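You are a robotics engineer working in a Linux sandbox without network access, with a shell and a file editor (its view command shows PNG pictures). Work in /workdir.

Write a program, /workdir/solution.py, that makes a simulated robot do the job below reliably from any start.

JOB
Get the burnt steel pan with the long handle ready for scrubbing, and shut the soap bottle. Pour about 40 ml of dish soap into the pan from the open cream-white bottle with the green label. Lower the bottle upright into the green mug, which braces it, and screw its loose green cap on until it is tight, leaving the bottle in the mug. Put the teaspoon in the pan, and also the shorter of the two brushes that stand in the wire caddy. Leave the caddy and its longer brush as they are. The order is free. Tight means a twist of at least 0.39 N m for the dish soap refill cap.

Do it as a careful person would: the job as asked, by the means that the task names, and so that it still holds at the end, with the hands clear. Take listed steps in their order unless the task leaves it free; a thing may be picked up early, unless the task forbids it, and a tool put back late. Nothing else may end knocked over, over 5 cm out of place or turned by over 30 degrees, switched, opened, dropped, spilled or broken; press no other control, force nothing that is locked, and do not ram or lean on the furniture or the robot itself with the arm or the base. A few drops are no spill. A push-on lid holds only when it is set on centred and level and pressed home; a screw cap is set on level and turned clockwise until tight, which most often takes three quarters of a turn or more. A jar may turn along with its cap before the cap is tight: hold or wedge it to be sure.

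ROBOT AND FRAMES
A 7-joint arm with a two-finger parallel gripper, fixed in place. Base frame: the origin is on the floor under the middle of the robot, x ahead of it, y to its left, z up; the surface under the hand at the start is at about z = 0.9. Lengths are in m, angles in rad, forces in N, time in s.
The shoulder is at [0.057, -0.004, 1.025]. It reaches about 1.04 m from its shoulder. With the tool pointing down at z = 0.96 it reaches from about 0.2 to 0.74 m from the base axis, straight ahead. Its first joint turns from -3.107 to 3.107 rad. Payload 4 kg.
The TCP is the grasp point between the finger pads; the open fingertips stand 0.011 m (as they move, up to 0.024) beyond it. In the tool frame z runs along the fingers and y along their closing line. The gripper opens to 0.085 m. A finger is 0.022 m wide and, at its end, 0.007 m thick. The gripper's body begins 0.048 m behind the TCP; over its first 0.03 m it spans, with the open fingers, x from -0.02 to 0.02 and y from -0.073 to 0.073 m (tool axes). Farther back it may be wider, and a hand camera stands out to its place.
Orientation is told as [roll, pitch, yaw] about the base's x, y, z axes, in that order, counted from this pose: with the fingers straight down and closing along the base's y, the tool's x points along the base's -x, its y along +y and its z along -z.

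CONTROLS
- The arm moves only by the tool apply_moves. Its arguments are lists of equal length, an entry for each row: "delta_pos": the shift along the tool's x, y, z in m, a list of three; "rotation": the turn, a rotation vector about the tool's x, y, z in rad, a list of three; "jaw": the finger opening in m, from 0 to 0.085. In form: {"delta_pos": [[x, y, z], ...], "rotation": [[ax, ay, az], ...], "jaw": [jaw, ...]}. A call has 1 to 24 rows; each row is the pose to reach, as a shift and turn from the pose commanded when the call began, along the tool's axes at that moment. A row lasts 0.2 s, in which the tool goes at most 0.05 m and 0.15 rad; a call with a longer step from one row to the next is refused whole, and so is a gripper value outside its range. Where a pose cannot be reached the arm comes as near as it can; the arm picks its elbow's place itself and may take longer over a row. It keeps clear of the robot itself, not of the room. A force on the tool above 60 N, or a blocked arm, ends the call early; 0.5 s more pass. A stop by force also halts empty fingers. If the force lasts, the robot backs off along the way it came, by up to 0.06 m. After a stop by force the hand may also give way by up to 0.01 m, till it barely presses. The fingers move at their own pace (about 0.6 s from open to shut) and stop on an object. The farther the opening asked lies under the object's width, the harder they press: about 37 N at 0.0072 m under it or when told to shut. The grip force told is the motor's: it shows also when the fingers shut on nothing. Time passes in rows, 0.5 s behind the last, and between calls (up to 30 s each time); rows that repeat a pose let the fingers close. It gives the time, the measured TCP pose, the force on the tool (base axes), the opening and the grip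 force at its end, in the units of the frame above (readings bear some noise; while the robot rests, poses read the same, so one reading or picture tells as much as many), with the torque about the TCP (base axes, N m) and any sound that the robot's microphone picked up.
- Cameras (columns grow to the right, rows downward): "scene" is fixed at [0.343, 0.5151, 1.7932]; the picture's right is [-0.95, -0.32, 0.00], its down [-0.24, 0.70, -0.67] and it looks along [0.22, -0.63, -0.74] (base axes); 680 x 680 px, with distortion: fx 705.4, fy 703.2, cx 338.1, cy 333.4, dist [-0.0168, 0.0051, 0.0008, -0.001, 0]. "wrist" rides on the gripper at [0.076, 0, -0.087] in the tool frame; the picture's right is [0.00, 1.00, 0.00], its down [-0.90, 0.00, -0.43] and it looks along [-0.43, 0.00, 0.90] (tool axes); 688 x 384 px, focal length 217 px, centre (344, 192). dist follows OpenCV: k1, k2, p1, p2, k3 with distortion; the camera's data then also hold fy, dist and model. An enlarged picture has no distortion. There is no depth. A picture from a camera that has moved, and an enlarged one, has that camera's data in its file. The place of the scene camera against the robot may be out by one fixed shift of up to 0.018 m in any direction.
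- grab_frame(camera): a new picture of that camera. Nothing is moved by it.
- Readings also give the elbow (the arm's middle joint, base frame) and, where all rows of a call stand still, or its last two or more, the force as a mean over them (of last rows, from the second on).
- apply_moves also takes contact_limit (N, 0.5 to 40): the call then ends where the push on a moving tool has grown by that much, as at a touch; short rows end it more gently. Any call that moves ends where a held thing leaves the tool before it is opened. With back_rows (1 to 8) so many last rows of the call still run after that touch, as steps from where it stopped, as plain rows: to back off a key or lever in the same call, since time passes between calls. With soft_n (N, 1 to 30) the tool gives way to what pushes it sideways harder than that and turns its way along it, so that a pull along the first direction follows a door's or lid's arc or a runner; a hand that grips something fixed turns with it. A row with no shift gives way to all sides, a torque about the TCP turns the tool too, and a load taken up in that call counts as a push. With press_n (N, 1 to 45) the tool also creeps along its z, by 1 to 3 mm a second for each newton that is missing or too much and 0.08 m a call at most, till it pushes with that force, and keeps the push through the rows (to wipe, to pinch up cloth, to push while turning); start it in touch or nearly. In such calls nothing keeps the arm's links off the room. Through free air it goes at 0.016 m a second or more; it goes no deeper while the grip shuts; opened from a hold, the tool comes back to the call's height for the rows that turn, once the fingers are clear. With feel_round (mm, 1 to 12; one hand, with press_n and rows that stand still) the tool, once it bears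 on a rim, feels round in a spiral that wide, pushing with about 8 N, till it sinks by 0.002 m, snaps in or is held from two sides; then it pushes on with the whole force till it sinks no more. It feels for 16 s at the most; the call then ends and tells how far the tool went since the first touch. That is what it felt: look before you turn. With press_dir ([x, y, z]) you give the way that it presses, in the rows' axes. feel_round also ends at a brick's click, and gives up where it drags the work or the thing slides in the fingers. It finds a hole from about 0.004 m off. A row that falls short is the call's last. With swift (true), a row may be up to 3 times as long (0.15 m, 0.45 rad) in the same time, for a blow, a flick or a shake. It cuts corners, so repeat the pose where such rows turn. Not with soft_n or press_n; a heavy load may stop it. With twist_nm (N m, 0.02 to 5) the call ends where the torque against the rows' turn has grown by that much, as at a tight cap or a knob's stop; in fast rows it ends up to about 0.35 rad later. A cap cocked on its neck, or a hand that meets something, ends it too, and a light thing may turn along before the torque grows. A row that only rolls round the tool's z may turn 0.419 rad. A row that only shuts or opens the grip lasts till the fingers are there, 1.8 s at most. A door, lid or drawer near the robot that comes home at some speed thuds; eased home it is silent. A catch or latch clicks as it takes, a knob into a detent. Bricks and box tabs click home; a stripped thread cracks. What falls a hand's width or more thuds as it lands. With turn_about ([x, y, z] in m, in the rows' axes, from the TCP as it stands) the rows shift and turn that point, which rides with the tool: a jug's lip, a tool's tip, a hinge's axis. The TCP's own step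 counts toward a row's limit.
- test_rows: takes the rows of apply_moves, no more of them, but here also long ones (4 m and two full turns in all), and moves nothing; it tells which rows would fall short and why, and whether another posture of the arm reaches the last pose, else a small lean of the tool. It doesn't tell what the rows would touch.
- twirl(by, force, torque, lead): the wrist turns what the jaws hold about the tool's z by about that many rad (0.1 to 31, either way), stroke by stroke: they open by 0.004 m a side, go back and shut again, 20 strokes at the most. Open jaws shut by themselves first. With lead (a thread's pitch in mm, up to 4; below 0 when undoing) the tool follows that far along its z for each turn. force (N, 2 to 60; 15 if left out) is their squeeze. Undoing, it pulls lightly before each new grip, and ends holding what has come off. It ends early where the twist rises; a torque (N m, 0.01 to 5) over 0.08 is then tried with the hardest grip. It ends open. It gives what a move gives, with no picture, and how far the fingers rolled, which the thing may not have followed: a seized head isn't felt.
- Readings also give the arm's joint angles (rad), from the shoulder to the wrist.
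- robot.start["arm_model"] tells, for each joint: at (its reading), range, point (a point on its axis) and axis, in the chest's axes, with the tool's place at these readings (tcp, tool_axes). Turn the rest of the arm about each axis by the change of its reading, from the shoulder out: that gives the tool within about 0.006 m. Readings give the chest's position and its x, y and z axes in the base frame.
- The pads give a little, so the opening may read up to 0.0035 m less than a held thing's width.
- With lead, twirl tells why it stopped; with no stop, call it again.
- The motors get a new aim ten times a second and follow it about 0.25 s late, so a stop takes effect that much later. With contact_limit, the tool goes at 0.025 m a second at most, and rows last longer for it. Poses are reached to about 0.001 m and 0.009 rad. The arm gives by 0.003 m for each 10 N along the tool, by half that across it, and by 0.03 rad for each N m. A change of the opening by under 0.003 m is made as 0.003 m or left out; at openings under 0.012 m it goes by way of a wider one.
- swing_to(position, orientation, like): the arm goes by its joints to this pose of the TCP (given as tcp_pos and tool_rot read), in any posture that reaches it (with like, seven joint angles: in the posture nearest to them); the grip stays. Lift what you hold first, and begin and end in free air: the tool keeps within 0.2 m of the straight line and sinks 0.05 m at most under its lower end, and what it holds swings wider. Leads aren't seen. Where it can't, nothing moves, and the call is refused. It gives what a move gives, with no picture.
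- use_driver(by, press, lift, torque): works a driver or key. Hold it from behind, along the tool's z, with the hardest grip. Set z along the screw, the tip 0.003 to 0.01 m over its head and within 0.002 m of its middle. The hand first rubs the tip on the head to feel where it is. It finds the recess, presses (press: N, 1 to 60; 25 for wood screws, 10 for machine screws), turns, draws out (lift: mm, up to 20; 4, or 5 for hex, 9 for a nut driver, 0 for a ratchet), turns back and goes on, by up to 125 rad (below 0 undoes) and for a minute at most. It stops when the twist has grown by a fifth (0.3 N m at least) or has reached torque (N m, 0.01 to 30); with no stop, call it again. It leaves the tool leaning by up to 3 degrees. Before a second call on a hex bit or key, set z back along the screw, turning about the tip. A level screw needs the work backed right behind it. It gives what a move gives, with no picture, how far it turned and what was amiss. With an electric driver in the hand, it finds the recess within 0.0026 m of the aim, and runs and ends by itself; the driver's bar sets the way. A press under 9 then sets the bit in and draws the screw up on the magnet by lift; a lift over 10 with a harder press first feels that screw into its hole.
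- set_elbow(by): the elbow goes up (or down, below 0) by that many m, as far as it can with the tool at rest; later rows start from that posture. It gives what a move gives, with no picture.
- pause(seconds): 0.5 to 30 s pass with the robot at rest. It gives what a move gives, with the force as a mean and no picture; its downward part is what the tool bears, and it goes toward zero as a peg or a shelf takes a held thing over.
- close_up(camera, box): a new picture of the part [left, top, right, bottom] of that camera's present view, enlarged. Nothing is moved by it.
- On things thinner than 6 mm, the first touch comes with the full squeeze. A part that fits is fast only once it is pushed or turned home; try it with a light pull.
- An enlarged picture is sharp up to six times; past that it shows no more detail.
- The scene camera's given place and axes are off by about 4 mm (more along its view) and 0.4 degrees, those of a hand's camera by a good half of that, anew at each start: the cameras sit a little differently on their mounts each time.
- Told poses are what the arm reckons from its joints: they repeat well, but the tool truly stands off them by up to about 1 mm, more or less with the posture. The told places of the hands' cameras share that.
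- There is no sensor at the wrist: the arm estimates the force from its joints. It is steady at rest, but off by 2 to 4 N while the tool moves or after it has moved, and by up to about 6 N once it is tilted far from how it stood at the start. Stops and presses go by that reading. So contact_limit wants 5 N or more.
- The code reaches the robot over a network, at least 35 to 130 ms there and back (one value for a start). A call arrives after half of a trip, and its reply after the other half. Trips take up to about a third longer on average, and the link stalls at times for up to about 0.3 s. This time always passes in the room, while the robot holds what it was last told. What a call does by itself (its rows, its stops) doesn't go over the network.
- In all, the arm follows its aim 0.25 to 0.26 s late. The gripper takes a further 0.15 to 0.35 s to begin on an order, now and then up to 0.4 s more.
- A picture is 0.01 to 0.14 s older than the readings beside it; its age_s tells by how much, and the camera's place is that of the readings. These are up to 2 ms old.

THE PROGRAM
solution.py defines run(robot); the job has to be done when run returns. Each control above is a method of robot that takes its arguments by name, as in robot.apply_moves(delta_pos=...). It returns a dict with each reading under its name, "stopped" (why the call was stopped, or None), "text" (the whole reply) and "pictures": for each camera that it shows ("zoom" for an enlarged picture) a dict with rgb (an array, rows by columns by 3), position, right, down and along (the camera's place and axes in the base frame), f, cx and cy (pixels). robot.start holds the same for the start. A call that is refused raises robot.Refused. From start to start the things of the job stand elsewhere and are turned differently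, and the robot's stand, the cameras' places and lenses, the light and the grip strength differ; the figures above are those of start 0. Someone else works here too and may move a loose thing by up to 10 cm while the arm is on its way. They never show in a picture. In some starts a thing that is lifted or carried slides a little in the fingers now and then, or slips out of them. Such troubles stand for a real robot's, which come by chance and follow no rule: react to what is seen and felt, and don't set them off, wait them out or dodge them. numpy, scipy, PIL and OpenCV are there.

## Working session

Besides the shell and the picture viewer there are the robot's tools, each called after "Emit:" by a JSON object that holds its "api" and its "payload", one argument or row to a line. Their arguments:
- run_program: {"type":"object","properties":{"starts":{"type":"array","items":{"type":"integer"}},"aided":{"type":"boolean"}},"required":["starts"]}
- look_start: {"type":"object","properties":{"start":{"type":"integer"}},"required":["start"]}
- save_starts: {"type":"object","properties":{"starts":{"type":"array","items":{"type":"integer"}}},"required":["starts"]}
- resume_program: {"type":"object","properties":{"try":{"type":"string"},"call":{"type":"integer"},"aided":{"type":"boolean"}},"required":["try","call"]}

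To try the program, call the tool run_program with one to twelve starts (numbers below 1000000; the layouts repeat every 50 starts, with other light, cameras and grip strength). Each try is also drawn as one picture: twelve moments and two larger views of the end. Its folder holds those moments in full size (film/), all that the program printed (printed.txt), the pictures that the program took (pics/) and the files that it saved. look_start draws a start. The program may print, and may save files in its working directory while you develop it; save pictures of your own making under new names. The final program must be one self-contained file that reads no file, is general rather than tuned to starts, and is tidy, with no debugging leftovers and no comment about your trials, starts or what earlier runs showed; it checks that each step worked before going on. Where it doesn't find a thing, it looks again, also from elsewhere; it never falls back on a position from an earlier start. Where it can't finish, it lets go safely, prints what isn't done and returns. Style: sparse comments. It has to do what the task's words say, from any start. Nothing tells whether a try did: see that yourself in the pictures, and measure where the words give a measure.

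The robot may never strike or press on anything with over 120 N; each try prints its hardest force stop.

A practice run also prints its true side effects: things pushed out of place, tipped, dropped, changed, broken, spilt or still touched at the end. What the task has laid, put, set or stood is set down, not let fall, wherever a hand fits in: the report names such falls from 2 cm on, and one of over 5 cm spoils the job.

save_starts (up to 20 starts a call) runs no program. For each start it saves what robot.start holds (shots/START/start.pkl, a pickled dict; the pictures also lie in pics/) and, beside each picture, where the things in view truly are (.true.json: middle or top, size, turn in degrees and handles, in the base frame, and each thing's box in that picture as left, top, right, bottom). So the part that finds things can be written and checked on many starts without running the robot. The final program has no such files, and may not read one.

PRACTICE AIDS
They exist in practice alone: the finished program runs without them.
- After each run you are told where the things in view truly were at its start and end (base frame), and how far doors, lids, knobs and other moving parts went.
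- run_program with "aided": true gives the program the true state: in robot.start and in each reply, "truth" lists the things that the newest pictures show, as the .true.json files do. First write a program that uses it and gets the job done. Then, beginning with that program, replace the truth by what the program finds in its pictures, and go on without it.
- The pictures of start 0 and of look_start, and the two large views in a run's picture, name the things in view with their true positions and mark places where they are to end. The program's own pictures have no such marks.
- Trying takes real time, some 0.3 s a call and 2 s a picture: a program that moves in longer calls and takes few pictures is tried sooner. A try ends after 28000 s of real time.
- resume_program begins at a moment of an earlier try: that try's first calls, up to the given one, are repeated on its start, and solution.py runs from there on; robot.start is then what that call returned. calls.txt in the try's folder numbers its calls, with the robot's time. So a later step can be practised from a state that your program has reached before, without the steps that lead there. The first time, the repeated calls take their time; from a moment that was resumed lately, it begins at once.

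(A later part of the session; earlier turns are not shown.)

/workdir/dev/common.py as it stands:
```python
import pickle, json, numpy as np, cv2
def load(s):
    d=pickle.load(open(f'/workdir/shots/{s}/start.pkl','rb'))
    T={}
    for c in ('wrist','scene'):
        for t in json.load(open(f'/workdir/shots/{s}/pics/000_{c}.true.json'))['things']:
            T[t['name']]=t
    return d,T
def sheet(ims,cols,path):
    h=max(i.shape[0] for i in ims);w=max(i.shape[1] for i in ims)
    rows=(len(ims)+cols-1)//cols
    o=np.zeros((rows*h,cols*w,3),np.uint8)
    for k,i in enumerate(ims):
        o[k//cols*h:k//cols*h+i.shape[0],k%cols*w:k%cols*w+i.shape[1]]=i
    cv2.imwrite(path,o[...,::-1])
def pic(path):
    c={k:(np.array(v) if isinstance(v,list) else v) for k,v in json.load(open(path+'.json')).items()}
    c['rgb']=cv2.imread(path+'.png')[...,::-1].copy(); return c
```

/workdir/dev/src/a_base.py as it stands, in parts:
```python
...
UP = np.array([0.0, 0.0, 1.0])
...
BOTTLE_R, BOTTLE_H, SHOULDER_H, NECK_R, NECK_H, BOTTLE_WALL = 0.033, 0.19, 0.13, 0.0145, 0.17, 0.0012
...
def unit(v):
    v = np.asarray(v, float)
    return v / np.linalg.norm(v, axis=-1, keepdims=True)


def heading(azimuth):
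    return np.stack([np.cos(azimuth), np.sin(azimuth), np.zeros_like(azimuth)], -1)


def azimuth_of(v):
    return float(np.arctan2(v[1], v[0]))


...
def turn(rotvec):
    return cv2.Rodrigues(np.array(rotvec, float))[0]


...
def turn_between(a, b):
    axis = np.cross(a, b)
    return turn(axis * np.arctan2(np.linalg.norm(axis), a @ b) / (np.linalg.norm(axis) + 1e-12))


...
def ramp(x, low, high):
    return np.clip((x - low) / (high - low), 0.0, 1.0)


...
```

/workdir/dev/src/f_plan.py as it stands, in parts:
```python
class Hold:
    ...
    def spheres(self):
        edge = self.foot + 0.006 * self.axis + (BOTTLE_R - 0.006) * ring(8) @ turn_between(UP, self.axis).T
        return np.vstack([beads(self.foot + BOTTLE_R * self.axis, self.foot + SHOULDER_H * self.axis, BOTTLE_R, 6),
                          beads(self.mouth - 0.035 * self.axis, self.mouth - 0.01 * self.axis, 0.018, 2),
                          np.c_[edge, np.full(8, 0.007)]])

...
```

```bash
cd /workdir/dev; python3 -c "
from common import *
d,T=load(4)
for k,v in T.items(): print(v)
print(d.keys()); print({k:v for k,v in d['pictures']['wrist'].items() if k!='rgb'})
"; tail -5 ../runs/014_start4/printed.txt | cut -c1-250; cat ../runs/008_start4/printed.txt | cut -c1-200 | tail -12
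```

```text
{'name': 'dish soap refill bottle', 'centre': [0.599, -0.099, 0.995], 'size': [0.066, 0.066, 0.19], 'yaw': 135.0, 'tilt': 0, 'foot_top_z': [0.9, 1.09], 'box': [420, 290, 478, 432]}
{'name': 'burnt milk pan', 'centre': [0.813, -0.154, 0.949], 'size': [0.288, 0.145, 0.098], 'yaw': 70.0, 'tilt': 0, 'foot_top_z': [0.9, 0.998], 'handles': [[0.839, -0.073, 0.976]], 'box': [488, 266, 647, 415]}
{'name': 'used mug', 'centre': [0.294, -0.175, 0.947], 'size': [0.116, 0.078, 0.095], 'yaw': 62.0, 'tilt': 0, 'foot_top_z': [0.9, 0.995], 'handles': [[0.32, -0.128, 0.955]], 'box': [321, 498, 403, 623]}
{'name': 'used teaspoon', 'centre': [0.508, -0.217, 0.907], 'size': [0.14, 0.029, 0.014], 'yaw': 96.0, 'tilt': 0, 'foot_top_z': [0.9, 0.914], 'handles': [[0.51, -0.236, 0.907]], 'box': [435, 462, 544, 513]}
{'name': 'coconut fibre pot brush', 'centre': [0.763, 0.185, 1.004], 'size': [0.06, 0.063, 0.164], 'yaw': 130.0, 'tilt': 5, 'foot_top_z': [0.919, 1.089], 'box': [330, 202, 366, 295]}
{'name': 'tap spout', 'centre': [0.673, 0.368, 1.193], 'handles': [[0.578, 0.368, 1.128]], 'moves': 'turns', 'axis': [0.0, 0.0, 1.0], 'pivot': [0.77, 0.368, 0.901], 'now': 0.0, 'shut_open': [0.0, 55.0], 'box': [169, 77, 274, 208]}
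{'name': 'dish soap refill cap', 'centre': [0.48, -0.1, 0.909], 'size': [0.037, 0.037, 0.018], 'yaw': -90.0, 'tilt': 0, 'foot_top_z': [0.9, 0.917], 'box': [379, 444, 410, 474]}
{'name': 'wooden dish brush', 'centre': [0.81, 0.19, 1.03], 'size': [0.042, 0.06, 0.223], 'yaw': 146.0, 'tilt': 6, 'foot_top_z': [0.916, 1.144], 'box': [341, 157, 383, 282]}
{'name': 'soap pump', 'centre': [0.791, 0.076, 1.051], 'handles': [[0.799, 0.076, 1.059]], 'moves': 'slides', 'axis': [-0.01, 0.0, -1.0], 'now': -0.0, 'shut_open': [0.0, 0.011], 'box': [391, 220, 442, 249]}
{'name': 'clip jaw', 'centre': [0.723, 0.116, 0.924], 'handles': [[0.72, 0.116, 0.941]], 'moves': 'turns', 'axis': [0.0, 1.0, 0.0], 'pivot': [0.736, 0.117, 0.915], 'now': -0.0, 'shut_open': [-20.0, 24.0], 'box': [365, 304, 374, 331]}
{'name': 'tap lever', 'centre': [0.782, 0.28, 1.033], 'handles': [[0.927, -0.031, 0.082]], 'moves': 'turns', 'axis': [0.95, 0.0, -0.32], 'pivot': [0.77, 0.308, 0.997], 'now': 0.0, 'shut_open': [0.0, 18.0], 'box': [294, 167, 329, 240]}
{'name': 'pump collar', 'centre': [0.798, 0.076, 0.985], 'size': [0.069, 0.069, 0.109], 'yaw': -91.0, 'tilt': 1, 'foot_top_z': [0.93, 1.04], 'box': [403, 235, 445, 253]}
{'name': 'wire hanging clip', 'centre': [0.747, 0.117, 0.935], 'size': [0.016, 0.032, 0.085], 'yaw': -90.0, 'tilt': 0, 'foot_top_z': [0.892, 0.977], 'box': [370, 276, 389, 322]}
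{'name': 'tap heat hub', 'centre': [0.77, 0.305, 0.997], 'handles': [[0.798, 0.273, 1.08]], 'moves': 'turns', 'axis': [0.0, -1.0, 0.0], 'pivot': [0.77, 0.304, 0.997], 'now': -0.0, 'shut_open': [0.0, 70.0], 'box': [290, 221, 303, 240]}
{'name': 'soap dispenser', 'centre': [0.798, 0.076, 0.98], 'size': [0.074, 0.074, 0.116], 'yaw': -91.0, 'tilt': 1, 'foot_top_z': [0.921, 1.038], 'box': [395, 244, 446, 315]}
dict_keys(['stopped', 'text', 't', 'tcp_pos', 'tool_rot', 'force', 'torque', 'gripper_width', 'finger_force', 'joint angles', 'elbow', 'chest position', 'chest axes', 'pictures', 'arm_model'])
{'position': array([0.3557, 0.1588, 1.289 ]), 'right': array([-1.4e-03,  1.0e+00,  9.0e-04]), 'down': array([9.019e-01, 8.000e-04, 4.320e-01]), 'along': array([ 0.432 ,  0.0014, -0.9019]), 'f': 217.2, 'cx': 344.0, 'cy': 192.0, 'age_s': 0.036}
open [0.7956, -0.2456, 0.969] [-1.4, 0.3, 0.1] 0.0221 [-0.396, 0.805, -0.14, 1.073, 0.133, 0.672, -0.047] {'centre': [0.799, -0.242, 0.945], 'yaw': 167.0, 'tilt': 39, 'foot_top_z': [0.895, 0.994], 'handles': [[0.814, -0.245, 0.955]]}
out [0.7521, -0.2319, 1.035] [0.8, 0.5, -1.0] 0.0221 [-0.414, 0.644, -0.154, 1.166, 0.117, 0.74, -0.042] {'centre': [0.799, -0.242, 0.945], 'yaw': 167.0, 'tilt': 39, 'foot_top_z': [0.895, 0.994], 'handles': [[0.814, -0.245, 0.955]]}
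look [0.6639, 0.1034, 1.0719] [-3.1, -0.9, 1.8] 0.0848 [-0.97, 0.888, -1.157, 2.014, 0.955, -0.412, 0.058] {}
look [0.6354, 0.1846, 1.0327] [1.1, -2.2, -0.3] 0.0848 [0.29, 0.606, -0.408, 2.236, -0.681, -1.271, 0.389] {}
look [0.6432, 0.2284, 1.0315] [1.2, -3.1, 0.4] 0.0848 [0.55, 0.761, -0.442, 1.836, -1.232, -1.48, 0.661] {}
55 54.61 35.7 37.0 [-4.29] [0.251, 0.942, 1.103, 1.607, -2.409, 0.548, 2.798]
63 63.12 38.9 40.2 [-2.93] [0.339, 1.098, 1.302, 1.648, -2.566, 0.634, 2.845]
68 68.22 41.2 42.4 [-3.78] [0.372, 1.19, 1.412, 1.658, -2.618, 0.674, 2.834]
72 71.97 43.6 50.4 [-3.16, -3.15, -3.13, -3.14, -3.13, -3.14] [0.394, 1.278, 1.508, 1.669, -2.658, 0.709, 2.801]
75 74.96 51.4 58.3 [-3.2, -3.2, -3.21, -3.2, -3.2, -3.19] [0.403, 1.361, 1.592, 1.681, -2.697, 0.742, 2.761]
77 77.15 59.1 65.9 [-3.42, -3.41, -3.41, -3.41, -3.41, -3.4] [0.407, 1.398, 1.628, 1.681, -2.717, 0.744, 2.756]
79 78.82 66.7 73.6 [-3.85, -3.84, -3.83, -3.83, -3.83, -3.81] [0.407, 1.445, 1.672, 1.686, -2.733, 0.757, 2.731]
81 81.21 74.4 81.3 [-5.54, -5.54, -5.52, -5.51, -5.52, -5.5] [0.41, 1.489, 1.716, 1.691, -2.758, 0.761, 2.723]
83 82.98 82.1 89.0 [-4.98, -4.94, -4.92, -4.89, -4.85, -4.84] [0.405, 1.534, 1.758, 1.689, -2.773, 0.768, 2.698]
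```

```bash
cd /workdir/dev; python3 - <<'E'
from common import *
ims=[]
for f in ('008_start4/pics/030_zoom','008_start4/pics/104_zoom','006_start4/pics/021_zoom','006_start4/pics/022_zoom'):
    im=pic('../runs/'+f)['rgb'];ims.append((255*(im/255.)**0.5).astype(np.uint8)[:384])
im=pic('../runs/006_start4/pics/020_wrist')['rgb'][120:312,172:516];ims.append(cv2.resize((255*(im/255.)**0.6).astype(np.uint8),None,fx=2,fy=2,interpolation=cv2.INTER_CUBIC))
im=pic('../runs/006_start4/pics/015_wrist')['rgb'][40:232,172:516];ims.append(cv2.resize((255*(im/255.)**0.6).astype(np.uint8),None,fx=2,fy=2,interpolation=cv2.INTER_CUBIC))
sheet(ims,2,'../view/a.png')
im=pic('../runs/008_start4/pics/030_zoom')['rgb'];print(im[190:280:6,320:350].mean(1).round(1).tolist(), im[255:265,320:350].std((0,1)))
E
```

```text
[[14.7, 15.9, 11.5], [13.7, 14.8, 10.9], [14.5, 15.5, 11.3], [15.5, 16.3, 11.9], [15.0, 16.4, 12.2], [15.0, 15.8, 11.9], [14.4, 15.2, 11.0], [15.1, 16.5, 12.4], [15.8, 16.4, 12.6], [15.6, 17.1, 13.4], [12.1, 14.4, 14.1], [10.0, 11.8, 13.2], [10.8, 11.9, 13.4], [10.5, 11.2, 13.1], [9.9, 10.4, 12.3]] [0.80814603 0.70379132 0.75931987]
```

View /workdir/view/a.png

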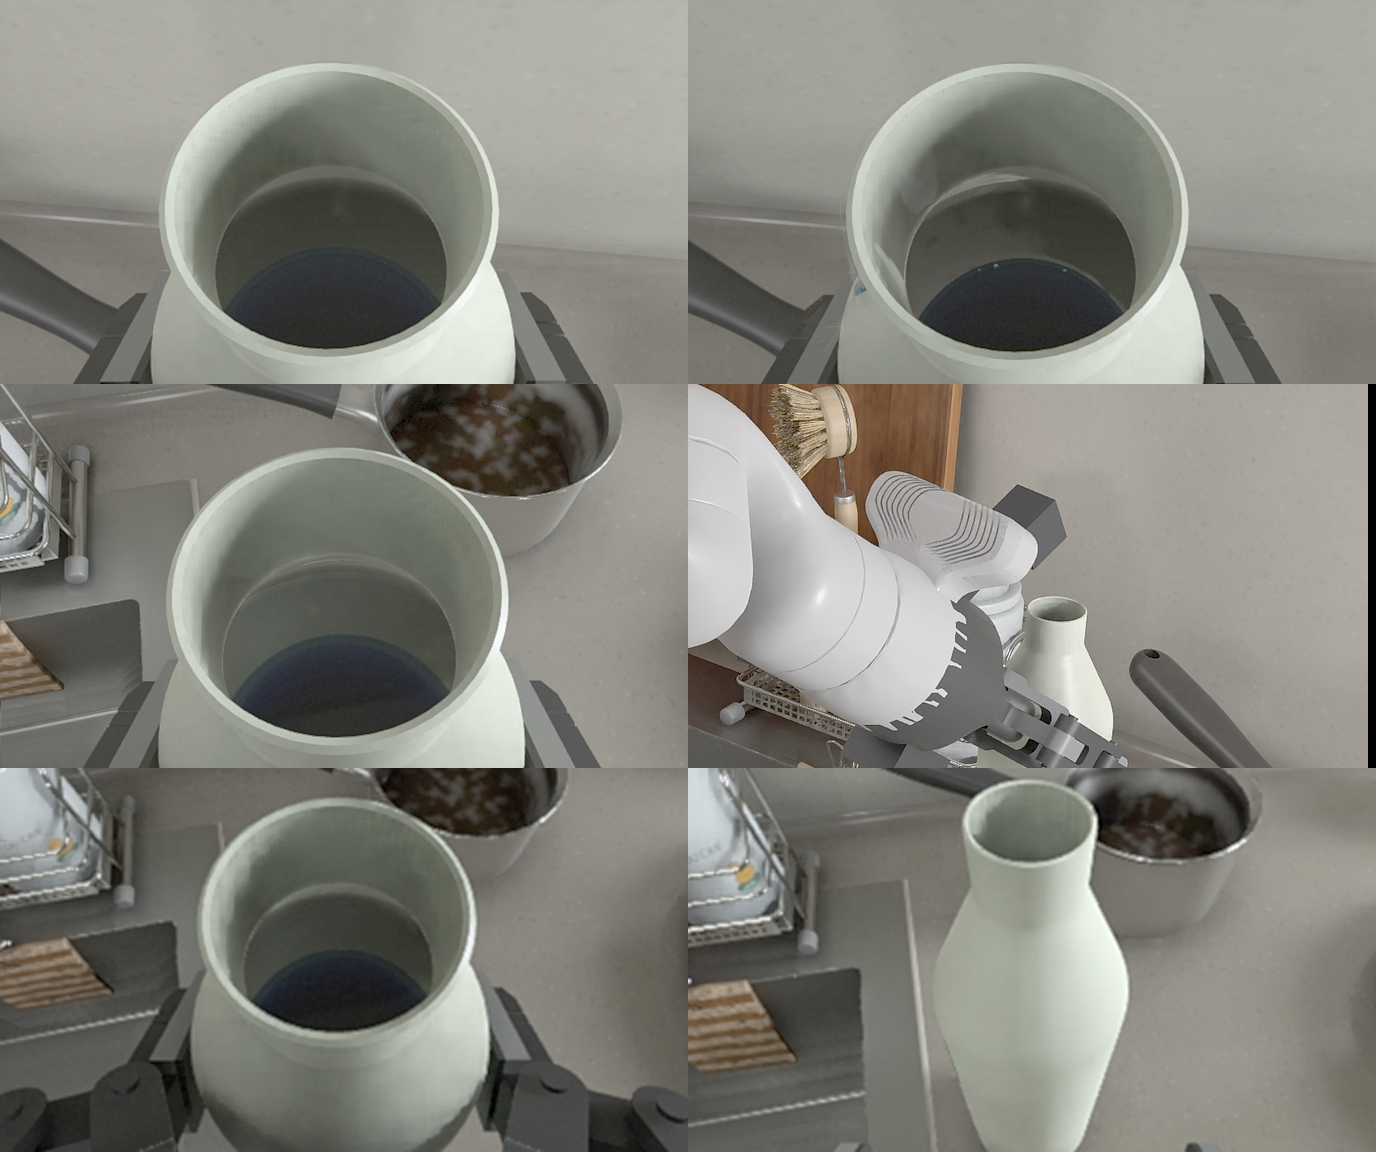

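```bash
cd /workdir/dev/src; cat > c_cam.py <<'E'


EYE = np.array([0.076, 0.0, -0.087])
EYE_AXES = np.array([[0.0, 1.0, 0.0], [-0.902, 0.0, -0.4317], [-0.4317, 0.0, 0.902]])


class View:
    """A picture with its camera. Colours are logarithms, counted from the given grey."""

    def __init__(self, picture, grey=None, correction=None, cover=None):
        self.told = np.array(picture["position"], float)
        self.told_axes = Rotation.from_matrix([picture["right"], picture["down"], picture["along"]]).as_matrix()
        self.focal = np.array([picture["f"], picture.get("fy", picture["f"])], float)
        self.centre = np.array([picture["cx"], picture["cy"]], float) - 0.5
        self.dist = picture.get("dist")
        self.correct(np.zeros(6) if correction is None else correction)
        self.rgb = np.asarray(picture["rgb"], np.float32)
        self.grey = np.median(self.rgb, axis=(0, 1)) if grey is None else grey
        self.hidden = np.zeros(self.rgb.shape[:2], bool) if cover is None else self.behind(cover)
        self.blurred = {}

    def correct(self, correction):
        """Shifts and turns the camera in its own axes."""
        self.position = self.told + correction[:3] @ self.told_axes
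        self.axes = turn(correction[3:]) @ self.told_axes

    def project(self, P):
        local = (np.asarray(P, float) - self.position) @ self.axes.T
        flat = local[..., :2] / np.maximum(local[..., 2:], 1e-3)
        if self.dist is not None:
            k1, k2, p1, p2, k3 = self.dist
            x, y = np.clip(flat[..., 0], -1.5, 1.5), np.clip(flat[..., 1], -1.5, 1.5)
            r2 = x * x + y * y
            gain = 1 + r2 * (k1 + r2 * (k2 + r2 * k3))
            flat = np.stack([x * gain + 2 * p1 * x * y + p2 * (r2 + 2 * x * x),
                             y * gain + p1 * (r2 + 2 * y * y) + 2 * p2 * x * y], -1)
        return flat * self.focal + self.centre

    def ray(self, pixel):
        flat = (np.asarray(pixel, float) - self.centre) / self.focal
        return unit(np.concatenate([flat, np.ones_like(flat[..., :1])], -1) @ self.axes)

    def scale(self, P):
        """Pixels to the metre at a point."""
        return self.focal[0] / np.maximum((P - self.position) @ self.axes[2], 0.01)

    def behind(self, spheres):
        rows, columns = self.rgb.shape[:2]
        rays = self.ray(np.stack(np.meshgrid(np.arange(1.5, columns, 4), np.arange(1.5, rows, 4)), -1))
        offsets = spheres[:, :3] - self.told
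        tangent = np.sum(offsets ** 2, axis=1) - spheres[:, 3] ** 2
        hit = (rays @ offsets[tangent > 0].T > np.sqrt(tangent[tangent > 0])).any(-1)
        return cv2.resize(hit.astype(np.uint8), (columns, rows), interpolation=cv2.INTER_NEAREST) > 0

    def sample(self, P, blur=0.7):
        """Lightness, green over red and green over blue at the points; NaN where they are out of sight."""
        blur = max(0.5, round(2 * blur) / 2)
        if blur not in self.blurred:
            red, green, blue = cv2.split(np.log(cv2.GaussianBlur(self.rgb, (0, 0), blur) / np.float32(self.grey) + 0.06))
            self.blurred[blur] = cv2.merge([(red + 2 * green + blue) / 4, green - red, green - blue])
            self.blurred[blur][self.hidden] = np.nan
        pixels = np.clip(self.project(P), -9, 9999).astype(np.float32)
        values = cv2.remap(self.blurred[blur], pixels.reshape(len(pixels), -1, 2), None, cv2.INTER_LINEAR,
                           borderMode=cv2.BORDER_CONSTANT, borderValue=(np.nan,) * 3)
        return np.moveaxis(values.reshape(*pixels.shape[:-1], 3), -1, 0)


def average(values, share=0.5):
    """The mean over the last axis; NaN where less than that share of it is in sight."""
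    seen = np.isfinite(values).sum(-1)
    return np.where(seen >= share * values.shape[-1], np.nansum(values, -1) / np.maximum(seen, 1), np.nan)


def edge_marks(view, points, outward, measure, reach):
    """Where the measure falls most steeply across an outline: pixels, and normals scaled by how clear that is."""
    steps = np.linspace(-1.3, 1.3, 53) * reach
    scale = view.scale(points)
    pixel = 1 / np.median(scale)
    profile = measure(*view.sample(points[:, None] + steps[:, None] * outward[:, None], 1.0))
    width = max(0.1 * reach, 0.7 * pixel) / (steps[1] - steps[0])
    fall = -2.5 * width * ndimage.gaussian_filter1d(profile, width, axis=1, order=1, mode="nearest", truncate=2.5)
    fall = np.nan_to_num(fall) * (np.abs(steps) <= reach) * (1 - 0.25 * (steps / reach) ** 2)
    tangent = unit(np.gradient(view.project(points), axis=0) + 1e-9)
    marks = view.project(points + steps[fall.argmax(1), None] * outward)
    return marks, tangent[:, ::-1] * [1, -1] / scale[:, None], ramp(fall.max(1), 0.03, 0.12)


def fit_outline(views, outline, params, spread, reaches):
    """Fits outline(params, view), a list of (points, outward, measure), to edges; also gives the share that fits."""
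    prior = params = np.array(params, float)
    for reach in reaches:
        found = [edge_marks(view, *part, reach) for view in views for part in outline(params, view)]
        marks, normals, weights = (np.concatenate(column) for column in zip(*found))
        slack = reach / 4

        def misses(x):
            pixels = np.concatenate([view.project(part[0]) for view in views for part in outline(x, view)])
            return np.sum((pixels - marks) * normals, axis=1) / slack

        params = optimize.least_squares(lambda x: np.r_[weights * np.arcsinh(misses(x)), (x - prior) / spread],
                                        params, loss="soft_l1", x_scale=spread, max_nfev=25).x
    return params, float(np.mean((weights > 0.3) & (np.abs(misses(params)) < 1.5)))


def circle(centre, radius, measure, axis=UP, span=(-np.pi, np.pi), count=72):
    outward = heading(np.linspace(*span, count, endpoint=False)) @ turn_between(UP, axis).T
    return centre + radius * outward, outward, measure
E
cat > ../tlev.py <<'E'
from common import *
exec(''.join(open('src/'+f).read() for f in ('a_base.py','b_arm.py','c_cam.py')))
light=lambda l,a,b:l
dark=lambda l,a,b:-l
ims=[]
for f in ('008_start4/pics/030_zoom','008_start4/pics/104_zoom','006_start4/pics/021_zoom','006_start4/pics/020_wrist','008_start4/pics/029_wrist','008_start4/pics/103_wrist'):
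    v=View(pic('../runs/'+f),np.array([90,86,78.]))
    R=v.axes.T@EYE_AXES;p=v.position-R@EYE;az=azimuth_of(R[:,2]);h=heading(az)
    def out(x,view):
        m=x[:3];ax=unit([x[3],x[4],1])
        return [circle(m,NECK_R,light,ax),circle(m,x[5],dark,ax),circle(m-x[6]*ax,x[5],dark,ax,(az-1.6,az+1.6)),circle(m-x[7]*ax,BOTTLE_R,light,ax,(az+1.2,az+5.08))]
    x,s=fit_outline([v],lambda x,v:out(x,v)[:2],[*(p+0.072*UP),0,0,0.0135,0.02,0.06],[.005]*3+[1e-5]*5,(0.004,0.003,0.002,0.001))
    x,s=fit_outline([v],out,x,[.005]*3+[1e-5]*2+[0.001,0.01,0.01],(0.002,0.001,0.0007,0.0005))
    hs=np.arange(0.02,0.135,0.0002)
    P=x[:3]+(hs[:,None,None]-0.19)*UP+0.0318*heading(az+np.linspace(-0.6,0.6,61))
    l,a,b=v.sample(P,1);pr=average(a-b);d=-ndimage.gaussian_filter1d(pr,5,order=1)
    print(f,((x[:3]-p)@turn(az*UP)).round(4),x[5:].round(4),round(s,2),'level',hs[np.nanargmax(d)].round(4),np.nanmax(d)*12.5)
    im=(255*(v.rgb/255.)**0.5).astype(np.uint8)
    for o in out(x,v):
        for u in v.project(o[0]): cv2.circle(im,tuple(np.round(u).astype(int).tolist()),0,(255,0,0),-1)
    for u in v.project(P[np.nanargmax(d)])[::4]: cv2.circle(im,tuple(np.round(u).astype(int).tolist()),0,(255,255,0),-1)
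    ims.append(im)
sheet(ims,2,'../view/a.png')
E
cd ..; python3 tlev.py
```

```text
008_start4/pics/030_zoom [0.     0.0008 0.0724] [0.0133 0.0182 0.0564] 0.5 level 0.0948 0.15240096054832108
008_start4/pics/104_zoom [-0.0003  0.0006  0.0724] [0.0133 0.0186 0.056 ] 0.49 level 0.0872 0.12814998473348818
006_start4/pics/021_zoom [0.0002 0.0001 0.0721] [0.0138 0.0214 0.0583] 0.46 level 0.0944 0.1616268064798649
006_start4/pics/020_wrist [0.0001 0.0002 0.0724] [0.0135 0.022  0.0573] 0.54 level 0.0932 0.10108669661926967
008_start4/pics/029_wrist [-0.0001  0.0007  0.0726] [0.0132 0.0211 0.0561] 0.64 level 0.0942 0.08951375983209604
008_start4/pics/103_wrist [-0.0002  0.0006  0.0724] [0.0133 0.0201 0.0559] 0.59 level 0.0848 0.07512457740343241
```

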